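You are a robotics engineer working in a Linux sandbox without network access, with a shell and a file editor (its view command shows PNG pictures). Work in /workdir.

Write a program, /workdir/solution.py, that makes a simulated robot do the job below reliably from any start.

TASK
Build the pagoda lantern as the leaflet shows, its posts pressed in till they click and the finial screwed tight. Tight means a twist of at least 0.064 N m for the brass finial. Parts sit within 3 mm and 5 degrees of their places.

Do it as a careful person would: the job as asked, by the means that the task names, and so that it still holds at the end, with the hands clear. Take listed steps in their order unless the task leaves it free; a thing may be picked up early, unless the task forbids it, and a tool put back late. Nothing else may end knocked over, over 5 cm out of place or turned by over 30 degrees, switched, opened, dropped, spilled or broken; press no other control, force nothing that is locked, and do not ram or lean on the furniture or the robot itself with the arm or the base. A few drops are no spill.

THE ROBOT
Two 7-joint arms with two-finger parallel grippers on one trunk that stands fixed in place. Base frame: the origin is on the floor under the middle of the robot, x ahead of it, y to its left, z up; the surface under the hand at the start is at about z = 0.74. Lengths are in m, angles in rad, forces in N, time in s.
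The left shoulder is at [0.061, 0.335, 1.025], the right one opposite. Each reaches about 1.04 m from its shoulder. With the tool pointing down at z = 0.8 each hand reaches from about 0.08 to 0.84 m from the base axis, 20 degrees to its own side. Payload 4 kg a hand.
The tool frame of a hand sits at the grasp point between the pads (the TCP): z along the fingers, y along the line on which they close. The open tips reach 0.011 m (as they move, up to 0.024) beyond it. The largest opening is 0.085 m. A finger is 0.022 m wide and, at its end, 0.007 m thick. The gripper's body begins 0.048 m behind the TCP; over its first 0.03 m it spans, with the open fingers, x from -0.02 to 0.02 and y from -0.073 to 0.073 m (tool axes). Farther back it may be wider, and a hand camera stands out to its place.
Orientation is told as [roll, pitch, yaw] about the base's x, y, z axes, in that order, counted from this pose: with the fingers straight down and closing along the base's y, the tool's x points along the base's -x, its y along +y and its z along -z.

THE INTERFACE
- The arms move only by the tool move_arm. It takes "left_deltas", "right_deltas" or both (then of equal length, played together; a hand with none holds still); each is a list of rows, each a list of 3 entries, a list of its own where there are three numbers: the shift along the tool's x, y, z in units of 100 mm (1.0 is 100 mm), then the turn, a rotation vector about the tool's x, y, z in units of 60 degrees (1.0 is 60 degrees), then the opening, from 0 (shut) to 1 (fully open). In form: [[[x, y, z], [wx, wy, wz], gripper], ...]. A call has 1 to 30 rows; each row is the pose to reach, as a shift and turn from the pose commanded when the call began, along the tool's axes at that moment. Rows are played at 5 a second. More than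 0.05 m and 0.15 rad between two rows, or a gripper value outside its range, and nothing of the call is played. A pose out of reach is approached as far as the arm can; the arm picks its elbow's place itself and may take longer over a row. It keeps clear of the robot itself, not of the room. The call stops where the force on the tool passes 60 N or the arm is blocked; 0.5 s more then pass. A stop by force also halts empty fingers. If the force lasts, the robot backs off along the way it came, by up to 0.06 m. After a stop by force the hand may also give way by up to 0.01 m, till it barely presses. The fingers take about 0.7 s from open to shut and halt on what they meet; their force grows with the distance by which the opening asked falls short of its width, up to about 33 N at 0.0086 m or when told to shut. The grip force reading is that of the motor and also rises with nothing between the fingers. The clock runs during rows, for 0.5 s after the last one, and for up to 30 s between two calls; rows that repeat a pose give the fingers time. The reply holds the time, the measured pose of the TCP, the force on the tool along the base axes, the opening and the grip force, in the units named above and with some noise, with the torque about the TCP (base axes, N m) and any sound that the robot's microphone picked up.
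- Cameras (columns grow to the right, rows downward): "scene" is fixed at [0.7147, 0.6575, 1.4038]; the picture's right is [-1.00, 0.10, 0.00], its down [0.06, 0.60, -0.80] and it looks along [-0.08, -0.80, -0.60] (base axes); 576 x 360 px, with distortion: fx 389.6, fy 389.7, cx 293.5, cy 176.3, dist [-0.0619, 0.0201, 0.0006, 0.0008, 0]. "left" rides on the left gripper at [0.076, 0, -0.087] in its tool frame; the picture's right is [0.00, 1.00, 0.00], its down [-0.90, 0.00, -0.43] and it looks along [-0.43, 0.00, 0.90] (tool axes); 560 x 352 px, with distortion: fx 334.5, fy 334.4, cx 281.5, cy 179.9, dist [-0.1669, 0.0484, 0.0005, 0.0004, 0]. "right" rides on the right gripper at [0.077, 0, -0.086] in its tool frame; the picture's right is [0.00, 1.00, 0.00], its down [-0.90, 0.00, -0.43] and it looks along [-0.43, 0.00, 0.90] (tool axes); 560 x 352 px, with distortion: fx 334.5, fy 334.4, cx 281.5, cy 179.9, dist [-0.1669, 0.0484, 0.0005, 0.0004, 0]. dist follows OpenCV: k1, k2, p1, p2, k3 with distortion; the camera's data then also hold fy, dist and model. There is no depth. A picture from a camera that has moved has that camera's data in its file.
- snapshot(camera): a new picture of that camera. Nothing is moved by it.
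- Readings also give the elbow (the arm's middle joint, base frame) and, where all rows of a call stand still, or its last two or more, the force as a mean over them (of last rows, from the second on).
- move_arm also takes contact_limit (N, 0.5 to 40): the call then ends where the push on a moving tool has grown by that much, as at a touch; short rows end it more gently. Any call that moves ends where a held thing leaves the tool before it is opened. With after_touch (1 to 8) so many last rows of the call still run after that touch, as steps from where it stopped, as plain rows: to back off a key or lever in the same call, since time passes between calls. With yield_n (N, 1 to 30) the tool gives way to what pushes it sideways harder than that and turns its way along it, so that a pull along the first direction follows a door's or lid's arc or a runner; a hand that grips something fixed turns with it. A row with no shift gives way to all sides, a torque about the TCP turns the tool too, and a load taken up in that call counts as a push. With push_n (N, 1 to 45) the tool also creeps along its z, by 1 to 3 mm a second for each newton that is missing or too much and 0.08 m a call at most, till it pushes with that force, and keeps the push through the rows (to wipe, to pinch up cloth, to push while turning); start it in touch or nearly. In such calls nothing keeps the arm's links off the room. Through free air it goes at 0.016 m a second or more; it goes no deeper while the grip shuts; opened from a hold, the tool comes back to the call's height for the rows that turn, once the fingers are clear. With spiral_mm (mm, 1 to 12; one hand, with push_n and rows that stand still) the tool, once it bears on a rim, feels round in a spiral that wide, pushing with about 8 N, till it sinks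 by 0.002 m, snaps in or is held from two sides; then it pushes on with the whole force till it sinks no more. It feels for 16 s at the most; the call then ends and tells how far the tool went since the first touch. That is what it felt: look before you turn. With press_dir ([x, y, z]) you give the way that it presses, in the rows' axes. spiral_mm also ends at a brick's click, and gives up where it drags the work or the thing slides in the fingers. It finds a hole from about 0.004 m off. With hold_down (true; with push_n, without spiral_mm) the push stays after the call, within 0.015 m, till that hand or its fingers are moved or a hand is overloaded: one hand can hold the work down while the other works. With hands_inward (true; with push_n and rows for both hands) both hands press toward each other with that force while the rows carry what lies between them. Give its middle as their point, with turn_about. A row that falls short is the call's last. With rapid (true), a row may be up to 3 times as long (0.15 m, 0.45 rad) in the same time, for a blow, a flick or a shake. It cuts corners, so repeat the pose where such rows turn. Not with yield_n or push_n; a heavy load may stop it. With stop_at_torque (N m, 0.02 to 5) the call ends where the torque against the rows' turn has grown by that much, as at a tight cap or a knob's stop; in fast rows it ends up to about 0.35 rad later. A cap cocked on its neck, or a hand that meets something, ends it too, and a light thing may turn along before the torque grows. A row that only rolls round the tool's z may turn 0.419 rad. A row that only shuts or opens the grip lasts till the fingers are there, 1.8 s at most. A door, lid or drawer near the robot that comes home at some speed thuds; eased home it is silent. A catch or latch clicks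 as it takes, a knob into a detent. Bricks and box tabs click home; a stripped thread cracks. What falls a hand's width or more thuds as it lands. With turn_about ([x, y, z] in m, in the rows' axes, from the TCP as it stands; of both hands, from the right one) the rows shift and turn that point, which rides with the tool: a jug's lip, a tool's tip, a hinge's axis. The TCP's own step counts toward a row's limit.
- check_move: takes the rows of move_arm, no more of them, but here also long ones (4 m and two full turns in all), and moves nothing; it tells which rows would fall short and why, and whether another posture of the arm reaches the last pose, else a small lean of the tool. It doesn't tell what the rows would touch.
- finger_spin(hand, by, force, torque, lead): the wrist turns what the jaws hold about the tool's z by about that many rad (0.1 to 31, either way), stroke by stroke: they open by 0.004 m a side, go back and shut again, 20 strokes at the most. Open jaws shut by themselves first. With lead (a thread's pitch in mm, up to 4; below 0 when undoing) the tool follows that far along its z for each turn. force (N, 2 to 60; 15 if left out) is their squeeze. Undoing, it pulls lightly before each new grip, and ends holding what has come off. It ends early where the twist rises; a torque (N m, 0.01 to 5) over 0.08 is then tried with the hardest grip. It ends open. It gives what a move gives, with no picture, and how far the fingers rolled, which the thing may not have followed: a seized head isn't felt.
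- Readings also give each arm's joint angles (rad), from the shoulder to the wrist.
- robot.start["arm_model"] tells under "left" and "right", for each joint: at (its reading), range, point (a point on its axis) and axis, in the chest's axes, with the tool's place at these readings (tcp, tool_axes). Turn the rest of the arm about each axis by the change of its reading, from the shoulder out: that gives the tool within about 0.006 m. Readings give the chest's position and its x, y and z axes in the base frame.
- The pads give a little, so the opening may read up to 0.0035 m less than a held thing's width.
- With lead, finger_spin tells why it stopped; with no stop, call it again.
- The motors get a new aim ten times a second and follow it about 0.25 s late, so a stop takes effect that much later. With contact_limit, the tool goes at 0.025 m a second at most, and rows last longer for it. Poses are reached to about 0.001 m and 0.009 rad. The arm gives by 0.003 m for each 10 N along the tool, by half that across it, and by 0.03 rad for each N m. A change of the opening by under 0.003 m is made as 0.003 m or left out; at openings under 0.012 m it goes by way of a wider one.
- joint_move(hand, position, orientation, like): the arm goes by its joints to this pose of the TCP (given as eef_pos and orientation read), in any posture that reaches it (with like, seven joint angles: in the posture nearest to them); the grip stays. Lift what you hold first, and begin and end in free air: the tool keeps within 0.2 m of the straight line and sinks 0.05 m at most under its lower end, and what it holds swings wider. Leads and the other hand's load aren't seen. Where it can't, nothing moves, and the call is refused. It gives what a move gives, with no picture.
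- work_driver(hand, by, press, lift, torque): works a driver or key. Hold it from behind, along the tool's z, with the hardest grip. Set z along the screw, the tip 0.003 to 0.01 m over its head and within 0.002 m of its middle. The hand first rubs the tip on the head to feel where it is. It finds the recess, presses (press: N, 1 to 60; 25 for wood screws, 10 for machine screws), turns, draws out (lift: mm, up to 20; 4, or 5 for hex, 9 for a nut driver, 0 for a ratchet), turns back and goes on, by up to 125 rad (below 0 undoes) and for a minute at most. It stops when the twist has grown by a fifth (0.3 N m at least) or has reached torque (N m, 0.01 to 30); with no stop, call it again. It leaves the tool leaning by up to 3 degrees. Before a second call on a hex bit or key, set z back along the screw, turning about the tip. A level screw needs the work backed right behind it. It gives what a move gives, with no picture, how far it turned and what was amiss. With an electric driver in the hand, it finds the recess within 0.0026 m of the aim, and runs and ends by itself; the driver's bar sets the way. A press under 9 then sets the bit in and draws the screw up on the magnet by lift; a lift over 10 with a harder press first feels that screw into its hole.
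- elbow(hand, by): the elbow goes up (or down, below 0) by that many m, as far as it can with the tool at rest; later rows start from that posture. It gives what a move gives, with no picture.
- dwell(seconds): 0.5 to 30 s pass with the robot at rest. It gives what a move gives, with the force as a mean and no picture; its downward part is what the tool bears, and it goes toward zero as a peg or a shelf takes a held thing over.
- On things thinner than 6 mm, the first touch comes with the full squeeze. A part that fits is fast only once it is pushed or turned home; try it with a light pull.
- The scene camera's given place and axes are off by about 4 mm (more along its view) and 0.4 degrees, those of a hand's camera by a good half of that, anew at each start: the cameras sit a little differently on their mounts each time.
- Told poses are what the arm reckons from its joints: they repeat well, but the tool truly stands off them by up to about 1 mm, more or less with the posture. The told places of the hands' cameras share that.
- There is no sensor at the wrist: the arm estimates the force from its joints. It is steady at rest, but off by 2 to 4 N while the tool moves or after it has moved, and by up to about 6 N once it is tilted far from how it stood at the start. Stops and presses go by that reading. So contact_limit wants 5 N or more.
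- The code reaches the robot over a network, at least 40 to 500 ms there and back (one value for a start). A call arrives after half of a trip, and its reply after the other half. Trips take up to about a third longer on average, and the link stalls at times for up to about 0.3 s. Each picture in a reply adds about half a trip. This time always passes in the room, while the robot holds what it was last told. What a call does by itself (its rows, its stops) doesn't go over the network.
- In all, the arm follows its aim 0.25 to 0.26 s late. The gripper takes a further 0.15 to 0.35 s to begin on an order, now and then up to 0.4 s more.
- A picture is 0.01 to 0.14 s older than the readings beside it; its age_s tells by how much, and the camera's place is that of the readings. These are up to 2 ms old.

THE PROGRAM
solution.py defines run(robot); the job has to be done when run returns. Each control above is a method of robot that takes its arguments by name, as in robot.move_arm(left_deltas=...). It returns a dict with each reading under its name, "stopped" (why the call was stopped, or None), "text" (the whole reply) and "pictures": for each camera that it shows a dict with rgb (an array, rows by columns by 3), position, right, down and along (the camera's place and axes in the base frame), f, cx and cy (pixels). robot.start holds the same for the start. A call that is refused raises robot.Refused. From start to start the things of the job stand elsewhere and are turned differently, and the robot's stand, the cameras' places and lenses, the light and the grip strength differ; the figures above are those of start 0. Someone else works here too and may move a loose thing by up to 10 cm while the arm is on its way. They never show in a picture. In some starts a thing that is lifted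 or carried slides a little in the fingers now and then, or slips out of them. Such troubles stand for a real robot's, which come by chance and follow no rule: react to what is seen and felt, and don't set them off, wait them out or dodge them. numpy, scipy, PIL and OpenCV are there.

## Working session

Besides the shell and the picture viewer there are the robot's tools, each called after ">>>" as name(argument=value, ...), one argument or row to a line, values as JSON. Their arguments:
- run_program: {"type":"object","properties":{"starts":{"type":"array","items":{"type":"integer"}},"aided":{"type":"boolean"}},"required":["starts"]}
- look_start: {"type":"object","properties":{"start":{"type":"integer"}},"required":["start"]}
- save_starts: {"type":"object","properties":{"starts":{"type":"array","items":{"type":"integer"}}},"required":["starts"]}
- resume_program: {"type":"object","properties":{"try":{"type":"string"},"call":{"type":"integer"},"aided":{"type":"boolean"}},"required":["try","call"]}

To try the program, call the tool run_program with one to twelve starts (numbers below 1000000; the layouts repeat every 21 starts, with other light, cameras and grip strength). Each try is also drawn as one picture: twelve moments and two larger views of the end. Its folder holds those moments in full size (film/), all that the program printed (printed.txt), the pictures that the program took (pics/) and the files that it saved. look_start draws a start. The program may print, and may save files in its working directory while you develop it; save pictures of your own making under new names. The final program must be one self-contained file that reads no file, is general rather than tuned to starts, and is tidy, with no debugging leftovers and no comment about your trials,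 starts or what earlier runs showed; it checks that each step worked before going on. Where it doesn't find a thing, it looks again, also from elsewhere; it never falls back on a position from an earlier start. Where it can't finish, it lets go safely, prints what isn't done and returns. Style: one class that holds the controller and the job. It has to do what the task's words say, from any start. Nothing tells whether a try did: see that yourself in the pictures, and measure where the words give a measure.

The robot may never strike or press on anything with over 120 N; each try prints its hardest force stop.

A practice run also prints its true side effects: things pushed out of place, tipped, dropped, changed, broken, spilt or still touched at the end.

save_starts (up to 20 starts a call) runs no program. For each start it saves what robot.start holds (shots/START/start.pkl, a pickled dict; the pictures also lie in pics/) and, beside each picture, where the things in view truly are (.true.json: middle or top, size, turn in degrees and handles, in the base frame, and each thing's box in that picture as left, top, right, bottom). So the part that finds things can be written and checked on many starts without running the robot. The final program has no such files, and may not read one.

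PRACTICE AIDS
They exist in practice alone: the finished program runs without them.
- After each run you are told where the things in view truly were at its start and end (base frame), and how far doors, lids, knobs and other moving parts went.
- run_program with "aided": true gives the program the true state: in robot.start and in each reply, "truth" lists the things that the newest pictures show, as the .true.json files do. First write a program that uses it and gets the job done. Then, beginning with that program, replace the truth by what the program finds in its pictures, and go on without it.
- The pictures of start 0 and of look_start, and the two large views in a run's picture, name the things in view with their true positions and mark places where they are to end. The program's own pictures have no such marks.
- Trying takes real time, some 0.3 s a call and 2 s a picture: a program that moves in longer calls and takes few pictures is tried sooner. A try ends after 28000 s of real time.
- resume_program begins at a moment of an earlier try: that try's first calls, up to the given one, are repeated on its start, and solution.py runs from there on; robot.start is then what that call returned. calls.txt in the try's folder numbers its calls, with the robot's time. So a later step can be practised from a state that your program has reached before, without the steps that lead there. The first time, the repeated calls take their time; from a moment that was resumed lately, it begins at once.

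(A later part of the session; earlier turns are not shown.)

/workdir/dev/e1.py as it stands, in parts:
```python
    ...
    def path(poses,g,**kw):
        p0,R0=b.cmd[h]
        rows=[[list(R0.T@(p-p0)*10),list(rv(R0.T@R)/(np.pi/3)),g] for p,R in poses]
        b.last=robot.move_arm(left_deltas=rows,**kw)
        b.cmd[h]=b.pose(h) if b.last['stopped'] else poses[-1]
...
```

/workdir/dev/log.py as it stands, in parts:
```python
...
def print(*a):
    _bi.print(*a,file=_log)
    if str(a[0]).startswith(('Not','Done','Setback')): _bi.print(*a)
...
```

>>> run_program(
  starts=[210,211,212,213,214,215,216,217,218,219,220,221],
)

```text
start 210: the program ran to its end; ended at 750 s after 330 calls; force stops 0; side effects: none; picture: runs/061_start210/film.png
truly, at the start (base frame, m): lantern plinth middle [0.663, -0.011, 0.756], turned -179.0 degrees; fretwork pane middle [0.623, 0.248, 0.793], turned 0.0 degrees; fretwork pane middle [0.623, 0.198, 0.793], turned 0.0 degrees; fretwork pane middle [0.624, 0.148, 0.793], turned 0.0 degrees; fretwork pane middle [0.624, 0.098, 0.793], turned 0.0 degrees; pink votive middle [0.832, 0.041, 0.77], turned 165.0 degrees; pagoda roof middle [0.82, -0.215, 0.784], turned -90.0 degrees; grooved post middle [0.627, -0.272, 0.808], turned -82.0 degrees; grooved post middle [0.636, -0.331, 0.808], turned -82.0 degrees; grooved post middle [0.695, -0.323, 0.808], turned -82.0 degrees; grooved post middle [0.686, -0.263, 0.808], turned -82.0 degrees; brass finial middle [0.641, -0.173, 0.754], turned 152.0 degrees; pane block middle [0.623, 0.173, 0.753], turned -90.0 degrees; post block middle [0.661, -0.297, 0.751], turned -82.0 degrees; drip pan middle [0.66, -0.438, 0.765], turned -90.0 degrees; drip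 pan middle [0.66, -0.525, 0.765], turned -90.0 degrees
truly, at the end (base frame, m): lantern plinth middle [0.665, -0.048, 0.756], turned 179.0 degrees; fretwork pane middle [0.62, 0.195, 0.802], turned -1.0 degrees; fretwork pane middle [0.664, -0.098, 0.811], turned -1.0 degrees; fretwork pane middle [0.715, -0.049, 0.811], turned 89.0 degrees; fretwork pane middle [0.618, 0.045, 0.793], turned -1.0 degrees; pink votive middle [0.665, -0.048, 0.794], turned 165.0 degrees; pagoda roof middle [0.82, -0.215, 0.784], turned -90.0 degrees; grooved post middle [0.614, -0.097, 0.811], turned -90.0 degrees; grooved post middle [0.714, -0.099, 0.811], turned -92.0 degrees; grooved post middle [0.716, 0.0, 0.811], turned -92.0 degrees; grooved post middle [0.616, 0.003, 0.811], turned -92.0 degrees; brass finial middle [0.602, -0.194, 0.76], turned 112.0 degrees; drip pan middle [0.66, -0.438, 0.765], turned -90.0 degrees; drip pan middle [0.66, -0.525, 0.765], turned -90.0 degrees; drip pan middle [0.66, -0.612, 0.765], turned -90.0 degrees; post block middle [0.66, -0.298, 0.751], turned -82.0 degrees
Setback: the pane slipped out of the fingers
Setback: the pane is not to be seen
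Setback: the pane is not to be seen
Setback: the pane is not to be seen
Setback: the pane is not to be seen
Setback: the pane is not to be seen
Setback: the pane is not to be seen
Not done: roof, finial, pane, pane

start 211: the program ran to its end; ended at 983 s after 420 calls; force stops 0; side effects: none; picture: runs/061_start211/film.png
truly, at the start (base frame, m): lantern plinth middle [0.616, 0.011, 0.756], turned -88.0 degrees; fretwork pane middle [0.569, 0.319, 0.793], turned 2.0 degrees; fretwork pane middle [0.571, 0.269, 0.793], turned 2.0 degrees; fretwork pane middle [0.573, 0.219, 0.793], turned 2.0 degrees; fretwork pane middle [0.575, 0.169, 0.793], turned 2.0 degrees; pink votive middle [0.756, 0.002, 0.77], turned 48.0 degrees; pagoda roof middle [0.788, -0.195, 0.784], turned -101.0 degrees; grooved post middle [0.562, -0.14, 0.808], turned -65.0 degrees; grooved post middle [0.587, -0.195, 0.808], turned -65.0 degrees; grooved post middle [0.642, -0.169, 0.808], turned -65.0 degrees; grooved post middle [0.616, -0.115, 0.808], turned -65.0 degrees; brass finial middle [0.68, 0.157, 0.754], turned 174.0 degrees; pane block middle [0.572, 0.244, 0.753], turned -88.0 degrees; post block middle [0.602, -0.155, 0.751], turned -65.0 degrees; drip pan middle [0.61, -0.388, 0.765], turned -90.0 degrees; drip pan middle [0.61, -0.475, 0.765], turned -90.0 degrees
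truly, at the end (base frame, m): lantern plinth middle [0.615, 0.011, 0.756], turned -89.0 degrees; fretwork pane middle [0.615, -0.039, 0.811], turned 1.0 degrees; pink votive middle [0.616, 0.011, 0.794], turned 80.0 degrees; pagoda roof middle [0.615, 0.01, 0.904], turned -89.0 degrees; grooved post middle [0.666, -0.039, 0.811], turned -90.0 degrees; grooved post middle [0.566, -0.04, 0.811], turned -89.0 degrees; brass finial middle [0.615, 0.01, 0.959], turned -174.0 degrees; drip pan middle [0.61, -0.475, 0.765], turned -90.0 degrees; drip pan middle [0.61, -0.388, 0.765], turned -90.0 degrees; drip pan middle [0.61, -0.562, 0.765], turned -90.0 degrees; drip pan middle [0.688, -0.431, 0.765], turned -90.0 degrees; drip pan middle [0.688, -0.519, 0.765], turned -90.0 degrees; peg board middle [0.7, -0.475, 0.753], turned -90.0 degrees; pane block middle [0.572, 0.242, 0.753], turned -88.0 degrees; plain brass cup middle [0.785, -0.355, 0.771], turned -90.0 degrees; post block middle [0.6, -0.155, 0.751], turned -64.0 degrees
Setback: the fingers missed the roof
Done: the lantern is built.

start 212: the program ran to its end; ended at 1136 s after 479 calls; force stops 0; side effects: none; picture: runs/061_start212/film.png
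truly, at the start (base frame, m): lantern plinth middle [0.655, -0.021, 0.756], turned -84.0 degrees; fretwork pane middle [0.625, 0.258, 0.793], turned 6.0 degrees; fretwork pane middle [0.63, 0.208, 0.793], turned 6.0 degrees; fretwork pane middle [0.636, 0.159, 0.793], turned 6.0 degrees; fretwork pane middle [0.641, 0.109, 0.793], turned 6.0 degrees; pink votive middle [0.743, 0.214, 0.77], turned 68.0 degrees; pagoda roof middle [0.817, -0.225, 0.784], turned -78.0 degrees; grooved post middle [0.618, -0.154, 0.808], turned -105.0 degrees; grooved post middle [0.602, -0.212, 0.808], turned -105.0 degrees; grooved post middle [0.66, -0.228, 0.808], turned -105.0 degrees; grooved post middle [0.676, -0.17, 0.808], turned -105.0 degrees; brass finial middle [0.817, 0.001, 0.754], turned -147.0 degrees; pane block middle [0.633, 0.184, 0.753], turned -84.0 degrees; post block middle [0.639, -0.191, 0.751], turned -105.0 degrees; drip pan middle [0.66, -0.438, 0.765], turned -90.0 degrees; drip pan middle [0.66, -0.525, 0.765], turned -90.0 degrees
truly, at the end (base frame, m): lantern plinth middle [0.656, -0.021, 0.756], turned -84.0 degrees; fretwork pane middle [0.65, 0.029, 0.811], turned 6.0 degrees; pink votive middle [0.656, -0.021, 0.794], turned 76.0 degrees; pagoda roof middle [0.656, -0.021, 0.904], turned -84.0 degrees; grooved post middle [0.601, 0.024, 0.811], turned -84.0 degrees; grooved post middle [0.7, 0.034, 0.811], turned -84.0 degrees; brass finial middle [0.656, -0.021, 0.959], turned 164.0 degrees; drip pan middle [0.66, -0.438, 0.765], turned -90.0 degrees; drip pan middle [0.66, -0.525, 0.765], turned -90.0 degrees; drip pan middle [0.66, -0.612, 0.765], turned -90.0 degrees; drip pan middle [0.738, -0.481, 0.765], turned -90.0 degrees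; drip pan middle [0.738, -0.569, 0.765], turned -90.0 degrees; peg board middle [0.75, -0.525, 0.753], turned -90.0 degrees; post block middle [0.639, -0.191, 0.751], turned -105.0 degrees; pane block middle [0.633, 0.183, 0.753], turned -84.0 degrees; plain brass cup middle [0.835, -0.465, 0.771], turned -90.0 degrees
Setback: the finial is no longer where it was
Done: the lantern is built.

start 213: the program ran to its end; ended at 615 s after 287 calls; force stops 0; side effects: none; picture: runs/061_start213/film.png
truly, at the start (base frame, m): lantern plinth middle [0.613, 0.019, 0.756], turned -92.0 degrees; fretwork pane middle [0.619, 0.293, 0.793], turned -1.0 degrees; fretwork pane middle [0.619, 0.243, 0.793], turned -1.0 degrees; fretwork pane middle [0.618, 0.193, 0.793], turned -1.0 degrees; fretwork pane middle [0.618, 0.143, 0.793], turned -1.0 degrees; pink votive middle [0.751, 0.138, 0.77], turned 112.0 degrees; pagoda roof middle [0.785, -0.18, 0.784], turned -96.0 degrees; grooved post middle [0.554, -0.208, 0.808], turned -72.0 degrees; grooved post middle [0.573, -0.265, 0.808], turned -72.0 degrees; grooved post middle [0.63, -0.247, 0.808], turned -72.0 degrees; grooved post middle [0.611, -0.19, 0.808], turned -72.0 degrees; brass finial middle [0.739, -0.04, 0.754], turned 71.0 degrees; pane block middle [0.618, 0.218, 0.753], turned -91.0 degrees; post block middle [0.592, -0.228, 0.751], turned -72.0 degrees; drip pan middle [0.61, -0.388, 0.765], turned -90.0 degrees
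truly, at the end (base frame, m): lantern plinth middle [0.613, 0.019, 0.756], turned -92.0 degrees; fretwork pane middle [0.663, 0.018, 0.811], turned -92.0 degrees; fretwork pane middle [0.629, 0.283, 0.768], turned -24.0 degrees; fretwork pane middle [0.618, 0.192, 0.793], turned -1.0 degrees; fretwork pane middle [0.617, 0.142, 0.793], turned -1.0 degrees; pink votive middle [0.614, 0.02, 0.794], turned 127.0 degrees; pagoda roof middle [0.785, -0.18, 0.784], turned -96.0 degrees; grooved post middle [0.665, 0.067, 0.811], turned -3.0 degrees; grooved post middle [0.661, -0.032, 0.811], turned -92.0 degrees; grooved post middle [0.561, -0.029, 0.811], turned -92.0 degrees; grooved post middle [0.565, 0.071, 0.811], turned -92.0 degrees; brass finial middle [0.556, -0.119, 0.76], turned 113.0 degrees; drip pan middle [0.61, -0.475, 0.765], turned -90.0 degrees; drip pan middle [0.61, -0.388, 0.765], turned -90.0 degrees; drip pan middle [0.61, -0.562, 0.765], turned -90.0 degrees; drip pan middle [0.688, -0.431, 0.765], turned -90.0 degrees
Setback: the pane slipped out of the fingers
Setback: the pane is not to be seen
Setback: the pane is not to be seen
Setback: the pane is not to be seen
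Setback: the pane is not to be seen
Setback: the pane is not to be seen
Setback: the pane is not to be seen
Not done: roof, finial, pane, pane, pane

start 214: the program ran to its end; ended at 912 s after 430 calls; force stops 0; side effects: none; picture: runs/061_start214/film.png
truly, at the start (base frame, m): lantern plinth middle [0.765, 0.21, 0.756], turned 6.0 degrees; fretwork pane middle [0.599, 0.325, 0.793], turned -3.0 degrees; fretwork pane middle [0.596, 0.275, 0.793], turned -3.0 degrees; fretwork pane middle [0.593, 0.225, 0.793], turned -3.0 degrees; fretwork pane middle [0.59, 0.175, 0.793], turned -3.0 degrees; pink votive middle [0.569, -0.103, 0.77], turned -32.0 degrees; pagoda roof middle [0.713, -0.008, 0.784], turned -98.0 degrees; grooved post middle [0.572, -0.182, 0.808], turned -89.0 degrees; grooved post middle [0.573, -0.242, 0.808], turned -89.0 degrees; grooved post middle [0.633, -0.241, 0.808], turned -89.0 degrees; grooved post middle [0.632, -0.181, 0.808], turned -89.0 degrees; brass finial middle [0.578, 0.051, 0.754], turned 111.0 degrees; post block middle [0.602, -0.211, 0.751], turned -89.0 degrees; drip pan middle [0.61, -0.338, 0.765], turned -90.0 degrees; pane block middle [0.595, 0.25, 0.753], turned -93.0 degrees; drip pan middle [0.688, -0.381, 0.765], turned -90.0 degrees
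truly, at the end (base frame, m): lantern plinth middle [0.764, 0.211, 0.756], turned 31.0 degrees; fretwork pane middle [0.738, 0.253, 0.811], turned 31.0 degrees; fretwork pane middle [0.722, 0.186, 0.811], turned -59.0 degrees; fretwork pane middle [0.79, 0.169, 0.811], turned 31.0 degrees; fretwork pane middle [0.806, 0.238, 0.811], turned -59.0 degrees; pink votive middle [0.765, 0.211, 0.794], turned 41.0 degrees; pagoda roof middle [0.764, 0.211, 0.904], turned -58.0 degrees; grooved post middle [0.695, 0.228, 0.811], turned 31.0 degrees; grooved post middle [0.833, 0.195, 0.811], turned 31.0 degrees; grooved post middle [0.748, 0.143, 0.811], turned -148.0 degrees; brass finial middle [0.764, 0.211, 0.959], turned -147.0 degrees; drip pan middle [0.61, -0.425, 0.765], turned -90.0 degrees; drip pan middle [0.61, -0.512, 0.765], turned -90.0 degrees; drip pan middle [0.61, -0.338, 0.765], turned -90.0 degrees; drip pan middle [0.688, -0.469, 0.765], turned -90.0 degrees; drip pan middle [0.688, -0.381, 0.765], turned -90.0 degrees
Done: the lantern is built.

start 215: the program ran to its end; ended at 833 s after 380 calls; force stops 0; side effects: none; picture: runs/061_start215/film.png
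truly, at the start (base frame, m): lantern plinth middle [0.705, 0.017, 0.756], turned -79.0 degrees; fretwork pane middle [0.634, 0.313, 0.793], turned -2.0 degrees; fretwork pane middle [0.632, 0.263, 0.793], turned -2.0 degrees; fretwork pane middle [0.63, 0.213, 0.793], turned -2.0 degrees; fretwork pane middle [0.628, 0.163, 0.793], turned -2.0 degrees; pink votive middle [0.739, 0.249, 0.77], turned 15.0 degrees; pagoda roof middle [0.814, -0.204, 0.784], turned -94.0 degrees; grooved post middle [0.607, -0.127, 0.808], turned -100.0 degrees; grooved post middle [0.597, -0.186, 0.808], turned -100.0 degrees; grooved post middle [0.656, -0.197, 0.808], turned -100.0 degrees; grooved post middle [0.667, -0.137, 0.808], turned -100.0 degrees; brass finial middle [0.611, -0.284, 0.754], turned 111.0 degrees; pane block middle [0.631, 0.238, 0.753], turned -92.0 degrees; post block middle [0.632, -0.162, 0.751], turned -100.0 degrees; drip pan middle [0.66, -0.388, 0.765], turned -90.0 degrees; drip pan middle [0.66, -0.475, 0.765], turned -90.0 degrees
truly, at the end (base frame, m): lantern plinth middle [0.706, 0.017, 0.756], turned -79.0 degrees; fretwork pane middle [0.657, 0.008, 0.811], turned -79.0 degrees; fretwork pane middle [0.715, -0.032, 0.811], turned 11.0 degrees; pink votive middle [0.706, 0.017, 0.794], turned 49.0 degrees; pagoda roof middle [0.705, 0.016, 0.904], turned -79.0 degrees; grooved post middle [0.666, -0.042, 0.811], turned -80.0 degrees; grooved post middle [0.647, 0.056, 0.811], turned -79.0 degrees; grooved post middle [0.764, -0.023, 0.811], turned -80.0 degrees; brass finial middle [0.705, 0.016, 0.959], turned -120.0 degrees; drip pan middle [0.66, -0.475, 0.765], turned -90.0 degrees; drip pan middle [0.66, -0.388, 0.765], turned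 -90.0 degrees; drip pan middle [0.66, -0.562, 0.765], turned -90.0 degrees; drip pan middle [0.738, -0.431, 0.765], turned -90.0 degrees; pane block middle [0.631, 0.237, 0.753], turned -92.0 degrees; peg board middle [0.75, -0.475, 0.753], turned -90.0 degrees; post block middle [0.631, -0.162, 0.751], turned -100.0 degrees
Done: the lantern is built.

start 216: the program ran to its end; ended at 835 s after 387 calls; force stops 0; side effects: none; picture: runs/061_start216/film.png
truly, at the start (base frame, m): lantern plinth middle [0.632, 0.126, 0.756], turned -93.0 degrees; fretwork pane middle [0.589, 0.402, 0.793], turned 1.0 degrees; fretwork pane middle [0.59, 0.352, 0.793], turned 1.0 degrees; fretwork pane middle [0.591, 0.302, 0.793], turned 1.0 degrees; fretwork pane middle [0.592, 0.252, 0.793], turned 1.0 degrees; pink votive middle [0.779, 0.292, 0.77], turned -7.0 degrees; pagoda roof middle [0.775, -0.102, 0.784], turned -86.0 degrees; grooved post middle [0.573, -0.097, 0.808], turned -103.0 degrees; grooved post middle [0.559, -0.156, 0.808], turned -103.0 degrees; grooved post middle [0.618, -0.169, 0.808], turned -103.0 degrees; grooved post middle [0.632, -0.111, 0.808], turned -103.0 degrees; brass finial middle [0.515, 0.197, 0.754], turned 123.0 degrees; pane block middle [0.591, 0.327, 0.753], turned -89.0 degrees; post block middle [0.596, -0.133, 0.751], turned -103.0 degrees; drip pan middle [0.61, -0.288, 0.765], turned -90.0 degrees; drip pan middle [0.61, -0.375, 0.765], turned -90.0 degrees
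truly, at the end (base frame, m): lantern plinth middle [0.632, 0.126, 0.756], turned -93.0 degrees; fretwork pane middle [0.629, 0.077, 0.811], turned -3.0 degrees; pink votive middle [0.633, 0.127, 0.794], turned -6.0 degrees; pagoda roof middle [0.632, 0.127, 0.904], turned -93.0 degrees; grooved post middle [0.58, 0.079, 0.811], turned -94.0 degrees; grooved post middle [0.68, 0.074, 0.811], turned -93.0 degrees; brass finial middle [0.632, 0.127, 0.959], turned 87.0 degrees; drip pan middle [0.61, -0.462, 0.765], turned -90.0 degrees; drip pan middle [0.61, -0.375, 0.765], turned -90.0 degrees; pane block middle [0.591, 0.327, 0.753], turned -89.0 degrees; drip pan middle [0.688, -0.419, 0.765], turned -90.0 degrees; drip pan middle [0.61, -0.288, 0.765], turned -90.0 degrees; drip pan middle [0.688, -0.331, 0.765], turned -90.0 degrees; peg board middle [0.7, -0.375, 0.753], turned -90.0 degrees; candelabra foot middle [0.745, -0.67, 0.834], turned -90.0 degrees; plain brass cup middle [0.785, -0.255, 0.771], turned -90.0 degrees
Done: the lantern is built.

start 217: the program ran to its end; ended at 1003 s after 429 calls; force stops 0; side effects: none; picture: runs/061_start217/film.png
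truly, at the start (base frame, m): lantern plinth middle [0.676, 0.069, 0.756], turned -84.0 degrees; fretwork pane middle [0.613, 0.348, 0.793], turned -8.0 degrees; fretwork pane middle [0.606, 0.298, 0.793], turned -8.0 degrees; fretwork pane middle [0.599, 0.249, 0.793], turned -8.0 degrees; fretwork pane middle [0.592, 0.199, 0.793], turned -8.0 degrees; pink votive middle [0.717, 0.296, 0.77], turned 146.0 degrees; pagoda roof middle [0.743, -0.141, 0.784], turned -78.0 degrees; grooved post middle [0.538, -0.167, 0.808], turned -87.0 degrees; grooved post middle [0.541, -0.227, 0.808], turned -87.0 degrees; grooved post middle [0.601, -0.224, 0.808], turned -87.0 degrees; grooved post middle [0.598, -0.164, 0.808], turned -87.0 degrees; brass finial middle [0.79, 0.242, 0.754], turned -110.0 degrees; pane block middle [0.603, 0.274, 0.753], turned -98.0 degrees; post block middle [0.569, -0.196, 0.751], turned -87.0 degrees; drip pan middle [0.61, -0.338, 0.765], turned -90.0 degrees; drip pan middle [0.61, -0.425, 0.765], turned -90.0 degrees
truly, at the end (base frame, m): lantern plinth middle [0.677, 0.07, 0.756], turned -88.0 degrees; pagoda roof middle [0.676, 0.07, 0.904], turned -87.0 degrees; grooved post middle [0.625, 0.118, 0.811], turned -87.0 degrees; brass finial middle [0.676, 0.07, 0.959], turned 101.0 degrees; drip pan middle [0.61, -0.425, 0.765], turned -90.0 degrees; drip pan middle [0.61, -0.512, 0.765], turned -90.0 degrees; drip pan middle [0.61, -0.338, 0.765], turned -90.0 degrees; drip pan middle [0.688, -0.469, 0.765], turned -90.0 degrees; drip pan middle [0.688, -0.381, 0.765], turned -90.0 degrees; pane block middle [0.603, 0.273, 0.753], turned -98.0 degrees; peg board middle [0.7, -0.425, 0.753], turned -90.0 degrees; post block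 middle [0.569, -0.195, 0.751], turned -87.0 degrees; plain brass cup middle [0.785, -0.425, 0.771], turned -90.0 degrees; plain brass cup middle [0.785, -0.365, 0.771], turned -90.0 degrees; plain brass cup middle [0.785, -0.305, 0.771], turned -90.0 degrees
Done: the lantern is built.

start 218: the program ran to its end; ended at 1158 s after 432 calls; force stops 0; side effects: none; picture: runs/061_start218/film.png
truly, at the start (base frame, m): lantern plinth middle [0.71, -0.023, 0.756], turned 85.0 degrees; fretwork pane middle [0.597, 0.264, 0.793], turned 3.0 degrees; fretwork pane middle [0.6, 0.214, 0.793], turned 3.0 degrees; fretwork pane middle [0.603, 0.164, 0.793], turned 3.0 degrees; fretwork pane middle [0.605, 0.114, 0.793], turned 3.0 degrees; pink votive middle [0.805, 0.119, 0.77], turned -171.0 degrees; pagoda roof middle [0.768, -0.224, 0.784], turned -92.0 degrees; grooved post middle [0.572, -0.252, 0.808], turned -97.0 degrees; grooved post middle [0.565, -0.311, 0.808], turned -97.0 degrees; grooved post middle [0.624, -0.318, 0.808], turned -97.0 degrees; grooved post middle [0.631, -0.259, 0.808], turned -97.0 degrees; brass finial middle [0.592, -0.179, 0.754], turned -99.0 degrees; pane block middle [0.601, 0.189, 0.753], turned -87.0 degrees; post block middle [0.598, -0.285, 0.751], turned -97.0 degrees; drip pan middle [0.61, -0.438, 0.765], turned -90.0 degrees; drip pan middle [0.61, -0.525, 0.765], turned -90.0 degrees
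truly, at the end (base frame, m): lantern plinth middle [0.711, -0.022, 0.756], turned 71.0 degrees; fretwork pane middle [0.727, 0.025, 0.811], turned -20.0 degrees; pagoda roof middle [0.711, -0.022, 0.904], turned -109.0 degrees; grooved post middle [0.774, 0.008, 0.811], turned -110.0 degrees; grooved post middle [0.68, 0.041, 0.811], turned -18.0 degrees; brass finial middle [0.711, -0.022, 0.959], turned 112.0 degrees; drip pan middle [0.61, -0.438, 0.765], turned -90.0 degrees; drip pan middle [0.61, -0.525, 0.765], turned -90.0 degrees; drip pan middle [0.688, -0.481, 0.765], turned -90.0 degrees; drip pan middle [0.61, -0.612, 0.765], turned -90.0 degrees; post block middle [0.597, -0.285, 0.751], turned -97.0 degrees; drip pan middle [0.688, -0.569, 0.765], turned -90.0 degrees; peg board middle [0.7, -0.525, 0.753], turned -90.0 degrees; plain brass cup middle [0.785, -0.465, 0.771], turned -90.0 degrees; plain brass cup middle [0.785, -0.405, 0.771], turned -90.0 degrees; plain brass cup middle [0.785, -0.525, 0.771], turned -90.0 degrees
Setback: the roof is no longer where it was
Done: the lantern is built.

start 219: the program ran to its end; ended at 916 s after 388 calls; force stops 0; side effects: none; picture: runs/061_start219/film.png
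truly, at the start (base frame, m): lantern plinth middle [0.59, 0.001, 0.756], turned -8.0 degrees; fretwork pane middle [0.593, 0.363, 0.793], turned -3.0 degrees; fretwork pane middle [0.591, 0.313, 0.793], turned -3.0 degrees; fretwork pane middle [0.588, 0.263, 0.793], turned -3.0 degrees; fretwork pane middle [0.585, 0.213, 0.793], turned -3.0 degrees; pink votive middle [0.697, 0.153, 0.77], turned -145.0 degrees; pagoda roof middle [0.786, -0.157, 0.784], turned -87.0 degrees; grooved post middle [0.553, -0.157, 0.808], turned -71.0 degrees; grooved post middle [0.572, -0.214, 0.808], turned -71.0 degrees; grooved post middle [0.628, -0.195, 0.808], turned -71.0 degrees; grooved post middle [0.609, -0.138, 0.808], turned -71.0 degrees; brass finial middle [0.772, 0.145, 0.754], turned 129.0 degrees; post block middle [0.591, -0.176, 0.751], turned -71.0 degrees; drip pan middle [0.61, -0.338, 0.765], turned -90.0 degrees; drip pan middle [0.61, -0.425, 0.765], turned -90.0 degrees; drip pan middle [0.688, -0.381, 0.765], turned -90.0 degrees
truly, at the end (base frame, m): lantern plinth middle [0.59, 0.001, 0.756], turned -8.0 degrees; fretwork pane middle [0.597, 0.05, 0.811], turned -8.0 degrees; fretwork pane middle [0.582, -0.049, 0.811], turned -8.0 degrees; pink votive middle [0.591, 0.001, 0.794], turned -151.0 degrees; pagoda roof middle [0.59, 0.001, 0.904], turned -99.0 degrees; grooved post middle [0.647, 0.043, 0.811], turned -98.0 degrees; grooved post middle [0.548, 0.057, 0.811], turned -8.0 degrees; brass finial middle [0.59, 0.001, 0.959], turned 36.0 degrees; drip pan middle [0.61, -0.425, 0.765], turned -90.0 degrees; drip pan middle [0.61, -0.512, 0.765], turned -90.0 degrees; drip pan middle [0.61, -0.338, 0.765], turned -90.0 degrees; drip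 pan middle [0.688, -0.469, 0.765], turned -90.0 degrees; pane block middle [0.589, 0.288, 0.753], turned -93.0 degrees; drip pan middle [0.688, -0.381, 0.765], turned -90.0 degrees; peg board middle [0.7, -0.425, 0.753], turned -90.0 degrees; plain brass cup middle [0.785, -0.425, 0.771], turned -90.0 degrees
Done: the lantern is built.

start 220: the program ran to its end; ended at 1101 s after 488 calls; force stops 0; side effects: none; picture: runs/061_start220/film.png
truly, at the start (base frame, m): lantern plinth middle [0.645, -0.032, 0.756], turned -104.0 degrees; fretwork pane middle [0.597, 0.253, 0.793], turned 0.0 degrees; fretwork pane middle [0.597, 0.203, 0.793], turned 0.0 degrees; fretwork pane middle [0.597, 0.153, 0.793], turned 0.0 degrees; fretwork pane middle [0.597, 0.103, 0.793], turned 0.0 degrees; pink votive middle [0.746, 0.145, 0.77], turned 173.0 degrees; pagoda roof middle [0.77, -0.215, 0.784], turned -90.0 degrees; grooved post middle [0.573, -0.224, 0.808], turned -84.0 degrees; grooved post middle [0.579, -0.284, 0.808], turned -84.0 degrees; grooved post middle [0.639, -0.278, 0.808], turned -84.0 degrees; grooved post middle [0.633, -0.219, 0.808], turned -84.0 degrees; brass finial middle [0.786, 0.05, 0.754], turned -43.0 degrees; pane block middle [0.597, 0.178, 0.753], turned -90.0 degrees; post block middle [0.606, -0.251, 0.751], turned -84.0 degrees; drip pan middle [0.61, -0.438, 0.765], turned -90.0 degrees; drip pan middle [0.61, -0.525, 0.765], turned -90.0 degrees
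truly, at the end (base frame, m): lantern plinth middle [0.645, -0.032, 0.756], turned -104.0 degrees; fretwork pane middle [0.597, -0.02, 0.811], turned -104.0 degrees; fretwork pane middle [0.658, 0.017, 0.811], turned -14.0 degrees; pagoda roof middle [0.646, -0.033, 0.904], turned -104.0 degrees; grooved post middle [0.609, 0.029, 0.811], turned -15.0 degrees; brass finial middle [0.646, -0.033, 0.959], turned 72.0 degrees; drip pan middle [0.61, -0.438, 0.765], turned -90.0 degrees; drip pan middle [0.61, -0.525, 0.765], turned -90.0 degrees; drip pan middle [0.688, -0.481, 0.765], turned -90.0 degrees; drip pan middle [0.61, -0.612, 0.765], turned -90.0 degrees; drip pan middle [0.688, -0.569, 0.765], turned -90.0 degrees; peg board middle [0.7, -0.525, 0.753], turned -90.0 degrees; post block middle [0.605, -0.252, 0.751], turned -85.0 degrees; plain brass cup middle [0.785, -0.465, 0.771], turned -90.0 degrees; plain brass cup middle [0.785, -0.405, 0.771], turned -90.0 degrees; plain brass cup middle [0.785, -0.525, 0.771], turned -90.0 degrees
Setback: the fingers missed the roof
Done: the lantern is built.

start 221: the program ran to its end; ended at 930 s after 381 calls; force stops 0; side effects: none; picture: runs/061_start221/film.png
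truly, at the start (base frame, m): lantern plinth middle [0.642, 0.024, 0.756], turned -91.0 degrees; fretwork pane middle [0.636, 0.293, 0.793], turned 7.0 degrees; fretwork pane middle [0.642, 0.244, 0.793], turned 7.0 degrees; fretwork pane middle [0.648, 0.194, 0.793], turned 7.0 degrees; fretwork pane middle [0.654, 0.144, 0.793], turned 7.0 degrees; pink votive middle [0.837, 0.073, 0.77], turned 19.0 degrees; pagoda roof middle [0.815, -0.126, 0.784], turned -93.0 degrees; grooved post middle [0.587, -0.186, 0.808], turned -89.0 degrees; grooved post middle [0.588, -0.246, 0.808], turned -89.0 degrees; grooved post middle [0.648, -0.245, 0.808], turned -89.0 degrees; grooved post middle [0.647, -0.185, 0.808], turned -89.0 degrees; brass finial middle [0.764, 0.174, 0.754], turned -116.0 degrees; post block middle [0.618, -0.215, 0.751], turned -89.0 degrees; pane block middle [0.645, 0.219, 0.753], turned -83.0 degrees; drip pan middle [0.66, -0.388, 0.765], turned -90.0 degrees; drip pan middle [0.66, -0.475, 0.765], turned -90.0 degrees
truly, at the end (base frame, m): lantern plinth middle [0.643, 0.026, 0.756], turned -91.0 degrees; fretwork pane middle [0.645, 0.076, 0.811], turned -1.0 degrees; pagoda roof middle [0.644, 0.026, 0.904], turned -90.0 degrees; grooved post middle [0.594, 0.076, 0.811], turned -92.0 degrees; grooved post middle [0.694, 0.075, 0.811], turned -91.0 degrees; brass finial middle [0.644, 0.026, 0.959], turned 108.0 degrees; drip pan middle [0.66, -0.475, 0.765], turned -90.0 degrees; drip pan middle [0.66, -0.388, 0.765], turned -90.0 degrees; drip pan middle [0.66, -0.562, 0.765], turned -90.0 degrees; drip pan middle [0.738, -0.431, 0.765], turned -90.0 degrees; drip pan middle [0.738, -0.519, 0.765], turned -90.0 degrees; peg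 board middle [0.75, -0.475, 0.753], turned -90.0 degrees; post block middle [0.617, -0.215, 0.751], turned -89.0 degrees; pane block middle [0.645, 0.216, 0.753], turned -83.0 degrees; plain brass cup middle [0.835, -0.475, 0.771], turned -90.0 degrees; plain brass cup middle [0.835, -0.415, 0.771], turned -90.0 degrees
Setback: the finial is no longer where it was
Done: the lantern is built.
```

```bash
cd /workdir; cat dev/endm.py; python3 dev/endm.py 061; for s in 210 213 211 220; do echo; echo $s; awk '{printf "%s:%s%s ",$1,$2,($4=="snapshot"?"S":"")}' runs/061_start$s/calls.txt | cut -c1-5000 | tr ' ' '\n' | sed -n '150,300p' | tr '\n' ' '; done
```

```text
import cv2,glob,numpy as np,sys
run=sys.argv[1]
tiles=[]
for d in sorted(glob.glob(f'runs/{run}_start*'),key=lambda s:int(s.split('start')[1])):
    f=sorted(glob.glob(d+'/film/*.png'))[-1]
    a=cv2.imread(f)
    h,w=a.shape[:2]
    a=cv2.resize(a[60:340,200:480],(280,280))
    b=cv2.imread(sorted(glob.glob(d+'/pics/*.png'))[-1])
    b=cv2.resize(b[:,104:456],(280,280))
    t=np.hstack([a,b]); cv2.putText(t,d.split('_')[-1],(5,18),0,0.6,(0,0,255),2); tiles.append(t)
while len(tiles)%3: tiles.append(np.zeros_like(tiles[0]))
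cv2.imwrite(f'view/end{run}.png',np.vstack([np.hstack(tiles[i:i+3]) for i in range(0,len(tiles),3)]))

210
150:362.2 151:363.9 152:364.1S 153:368.2 154:369.1 155:371.1 156:373.0 157:374.7 158:379.5 159:382.6 160:387.1 161:389.0 162:389.2S 163:390.3 164:393.0 165:394.9 166:395.0S 167:398.3 168:398.5S 169:400.4 170:402.9 171:404.6 172:406.0 173:406.2S 174:410.1 175:412.0 176:412.2S 177:413.5 178:416.0 179:417.7 180:417.9S 181:422.3 182:422.5S 183:423.8 184:424.9 185:430.4 186:431.9 187:434.8 188:437.1 189:438.6 190:438.7S 191:444.5 192:446.0 193:450.1 194:451.8 195:452.0S 196:453.4 197:456.6 198:458.6 199:458.7S 200:463.2 201:463.4S 202:464.8 203:465.9 204:466.9 205:471.6 206:475.8 207:477.5 208:479.0 209:479.2S 210:484.2 211:484.4S 212:485.7 213:488.8 214:490.7 215:490.9S 216:493.8 217:496.7 218:499.0 219:499.2S 220:502.0 221:502.2S 222:505.6 223:505.8S 224:508.6 225:508.8S 226:511.4 227:515.5 228:517.6 229:517.8S 230:520.6 231:520.8S 232:524.2 233:524.4S 234:527.4 235:527.6S 236:543.7 237:544.8 238:550.0 239:554.7 240:554.9S 241:557.7 242:557.9S 243:561.2 244:561.5S 245:564.2 246:564.4S 247:567.4 248:572.1 249:572.3S 250:575.1 251:575.3S 252:578.7 253:578.9S 254:581.7 255:581.9S 256:593.0 257:593.2S 258:596.0 259:596.2S 260:599.6 261:599.8S 262:602.6 263:602.8S 264:605.4 265:609.6 266:609.8S 267:612.6 268:612.8S 269:616.2 270:616.4S 271:619.2 272:619.4S 273:628.7 274:628.9S 275:631.7 276:631.9S 277:635.3 278:635.5S 279:638.3 280:638.5S 281:641.3 282:645.8 283:646.0S 284:648.8 285:649.0S 286:652.4 287:652.5S 288:655.4 289:655.5S 290:663.8 291:664.0S 292:666.8 293:667.0S 294:670.4 295:670.5S 296:673.4 297:673.5S 298:676.3 299:680.8 300:681.0S 
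213
150:332.1 151:333.7 152:335.1 153:335.2S 154:340.7 155:342.3 156:342.4S 157:343.8 158:347.0 159:348.9 160:349.0S 161:353.9 162:354.0S 163:355.4 164:356.5 165:361.1 166:365.1 167:366.8 168:368.2 169:368.3S 170:372.9 171:373.1S 172:374.3 173:377.3 174:378.9 175:379.0S 176:381.8 177:384.7 178:386.9 179:387.1S 180:389.8 181:389.9S 182:393.2 183:393.4S 184:396.1 185:396.2S 186:398.7 187:402.9 188:405.1 189:405.2S 190:407.9 191:408.0S 192:411.3 193:411.4S 194:414.1 195:414.2S 196:422.9 197:423.0S 198:425.7 199:425.9S 200:429.1 201:429.2S 202:431.9 203:432.1S 204:434.9 205:439.6 206:439.7S 207:442.4 208:442.5S 209:445.8 210:445.9S 211:448.6 212:448.7S 213:456.9 214:457.0S 215:459.7 216:459.8S 217:463.1 218:463.2S 219:465.9 220:466.0S 221:468.5 222:472.5 223:472.6S 224:475.3 225:475.5S 226:478.8 227:478.9S 228:481.6 229:481.7S 230:490.5 231:490.6S 232:493.4 233:493.5S 234:496.8 235:496.9S 236:499.6 237:500.6 238:506.6 239:509.3 240:509.4S 241:512.1 242:516.5 243:516.6S 244:519.3 245:519.4S 246:522.7 247:522.9S 248:525.5 249:525.7S 250:535.3 251:535.4S 252:538.1 253:538.2S 254:541.5 255:541.6S 256:544.3 257:544.4S 258:547.1 259:551.6 260:551.7S 261:554.4 262:554.5S 263:557.8 264:557.9S 265:560.6 266:560.7S 267:570.3 268:570.4S 269:573.1 270:573.2S 271:576.5 272:576.6S 273:579.3 274:579.5S 275:581.8 276:585.8 277:585.9S 278:588.6 279:588.8S 280:592.0 281:592.2S 282:594.9 283:595.9 284:601.4 285:603.8 286:603.9S 287:614.6  
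211
150:350.6 151:352.3 152:353.8 153:356.5 154:356.7S 155:357.9 156:360.6 157:362.5 158:362.7S 159:366.1 160:366.3S 161:367.7 162:368.8 163:369.9 164:371.8 165:373.4 166:376.2 167:378.0 168:379.5 169:384.2 170:385.6 171:390.2 172:392.1 173:394.2 174:394.5S 175:395.5 176:398.4 177:400.3 178:400.5S 179:403.9 180:404.1S 181:406.0 182:408.5 183:410.2 184:411.7 185:411.9S 186:415.7 187:417.4 188:417.6S 189:419.0 190:422.1 191:423.9 192:424.2S 193:427.9 194:428.1S 195:429.5 196:430.6 197:435.3 198:439.4 199:441.3 200:442.8 201:443.0S 202:448.1 203:448.2S 204:449.7 205:452.8 206:454.7 207:454.9S 208:459.6 209:459.7S 210:461.5 211:462.7 212:463.8 213:468.5 214:472.7 215:474.2 216:475.7 217:475.9S 218:480.7 219:480.9S 220:482.3 221:485.4 222:487.1 223:487.3S 224:491.7 225:491.9S 226:493.4 227:494.6 228:495.7 229:500.4 230:504.5 231:506.2 232:507.7 233:507.9S 234:513.1 235:513.3S 236:514.7 237:517.8 238:519.5 239:519.7S 240:524.0 241:524.2S 242:525.9 243:527.0 244:528.1 245:529.2 246:533.9 247:538.0 248:539.7 249:541.2 250:541.4S 251:547.9 252:549.0 253:553.7 254:554.8 255:556.9 256:557.1S 257:561.7 258:563.7 259:563.9S 260:565.1 261:567.6 262:569.7 263:571.7 264:576.5 265:577.4 266:579.3 267:579.5S 268:582.3 269:582.5S 270:585.9 271:586.1S 272:588.9 273:589.0S 274:591.7 275:596.0 276:598.3 277:598.5S 278:601.3 279:601.5S 280:604.9 281:605.1S 282:607.9 283:608.1S 284:619.6 285:624.4 286:625.5 287:625.6S 288:630.0 289:631.9 290:632.1S 291:633.2 292:636.1 293:638.0 294:638.2S 295:642.5 296:642.7S 297:644.2 298:645.6 299:648.1 300:649.8 
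220
150:341.2 151:341.3S 152:345.0 153:345.2S 154:347.1 155:349.4 156:351.3 157:352.8 158:353.0S 159:358.9 160:360.7 161:365.6 162:367.9 163:369.8 164:369.9S 165:371.5 166:374.6 167:376.3 168:376.5S 169:380.3 170:380.5S 171:382.0 172:383.1 173:387.8 174:391.3 175:393.0 176:394.4 177:394.6S 178:398.2 179:399.9 180:404.7 181:406.6 182:407.8 183:413.6 184:414.9 185:418.6 186:420.4 187:420.6S 188:422.1 189:425.1 190:427.0 191:427.2S 192:432.1 193:433.0 194:433.2S 195:434.8 196:439.5 197:443.6 198:445.4 199:446.9 200:447.1S 201:452.1 202:452.2S 203:453.6 204:456.6 205:458.5 206:458.7S 207:462.6 208:462.7S 209:464.3 210:465.3 211:466.4 212:467.5 213:472.2 214:476.2 215:478.1 216:479.6 217:479.8S 218:484.4 219:484.5S 220:485.7 221:489.1 222:490.8 223:490.9S 224:494.8 225:495.0S 226:496.4 227:501.1 228:505.2 229:506.9 230:508.4 231:508.6S 232:514.4 233:515.9 234:520.7 235:521.6 236:524.7 237:524.8S 238:528.8 239:530.5 240:530.7S 241:531.8 242:534.8 243:535.9 244:537.9 245:540.0 246:544.7 247:545.6 248:547.5 249:547.7S 250:550.5 251:550.8S 252:554.2 253:554.4S 254:557.2 255:557.4S 256:560.0 257:564.2 258:566.5 259:566.7S 260:569.5 261:569.7S 262:573.1 263:573.2S 264:576.0 265:576.2S 266:587.7 267:592.4 268:593.2 269:593.4S 270:598.2 271:600.1 272:600.2S 273:601.4 274:603.9 275:605.8 276:606.0S 277:610.4 278:610.6S 279:611.9 280:613.0 281:615.4 282:617.1 283:618.6 284:618.8S 285:624.6 286:625.7 287:630.0 288:631.9 289:632.1S 290:633.1 291:635.8 292:637.7 293:637.9S 294:642.8 295:643.0S 296:644.8 297:645.9 298:647.0 299:648.1 300:650.1 
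```

View /workdir/view/end061.png

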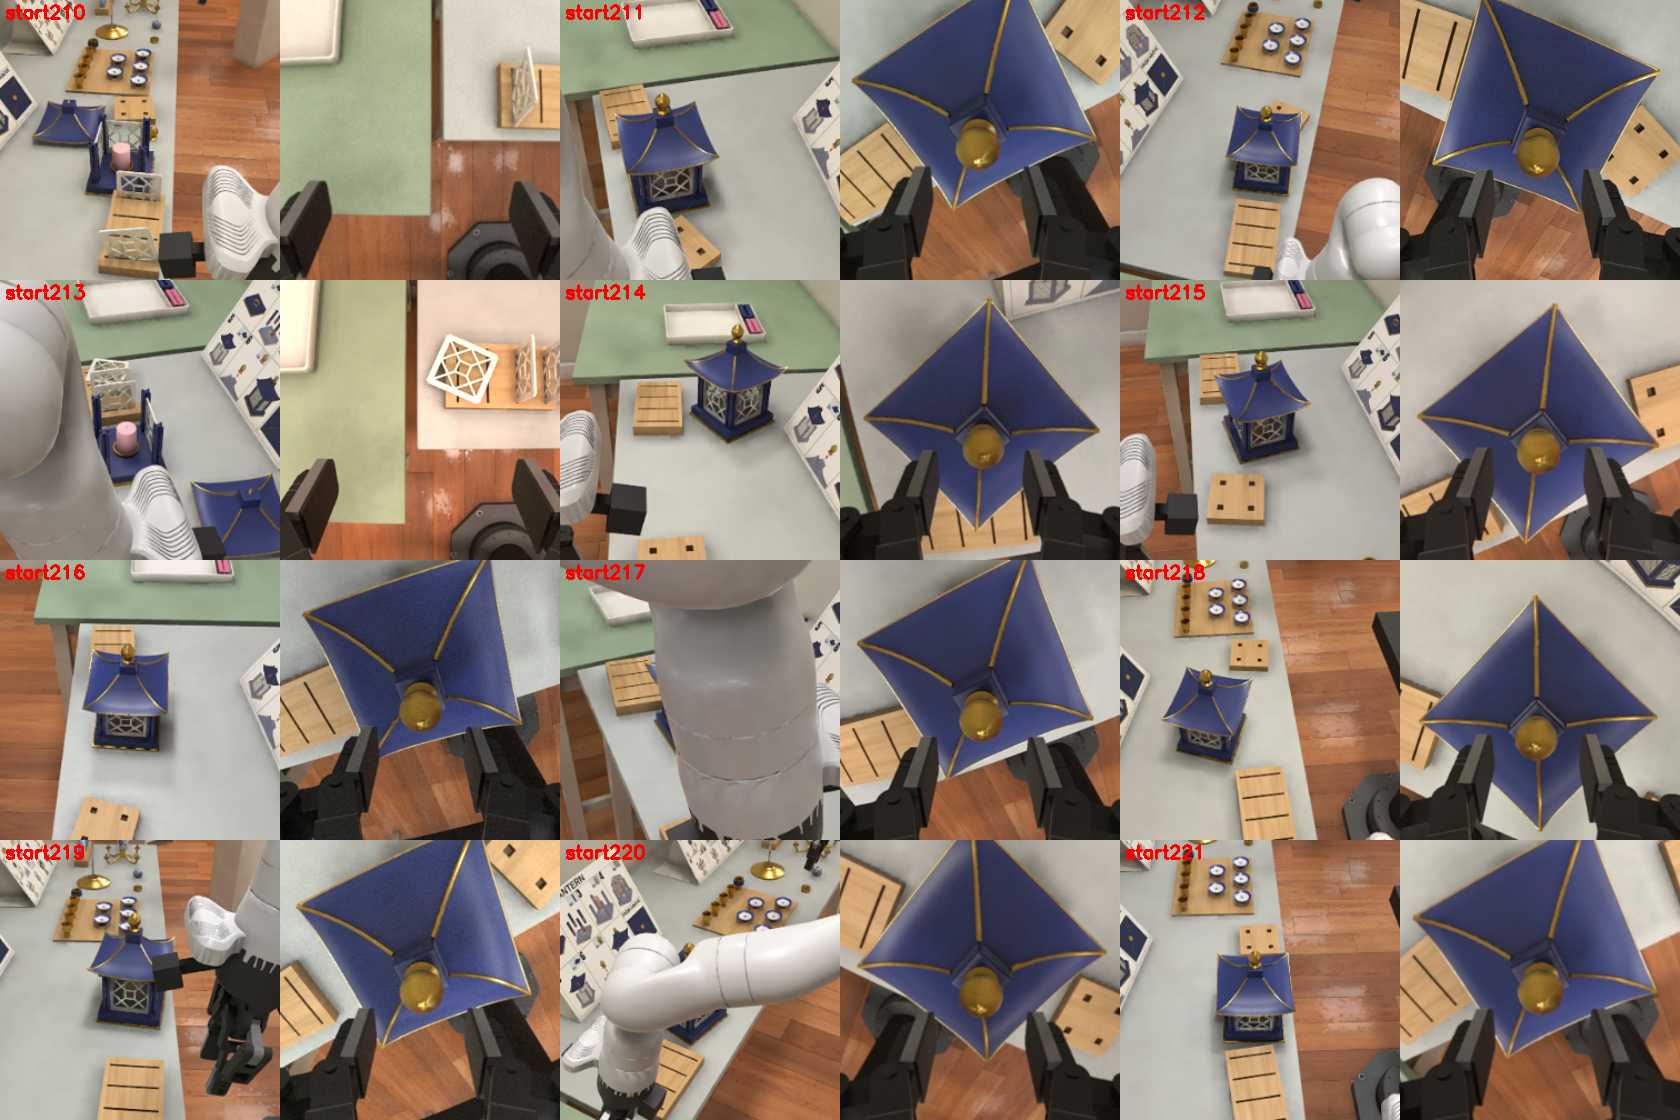

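```bash
cd /workdir; python3 - <<'E'
import glob,cv2,numpy as np,os
rows=[]
for s,calls in ((211,(256,259,267,269,290,294)),(220,(237,240,249,251,272,276))):
    snaps=[int(l.split()[0]) for l in open(f'runs/061_start{s}/calls.txt') if 'snapshot' in l]
    pics=[f for f in sorted(glob.glob(f'runs/061_start{s}/pics/*.png')) if not os.path.basename(f).startswith('000')]
    print(len(snaps),len(pics))
    ims=[]
    for c in calls:
        im=cv2.imread(pics[snaps.index(c)]); cv2.putText(im,f'{s} call {c}',(5,18),0,0.6,(0,0,255),2); ims.append(im)
    rows+= [np.hstack(ims[:3]),np.hstack(ims[3:])]
cv2.imwrite('view/a.png',np.vstack(rows))
E
```

```text
74 74
70 70
```

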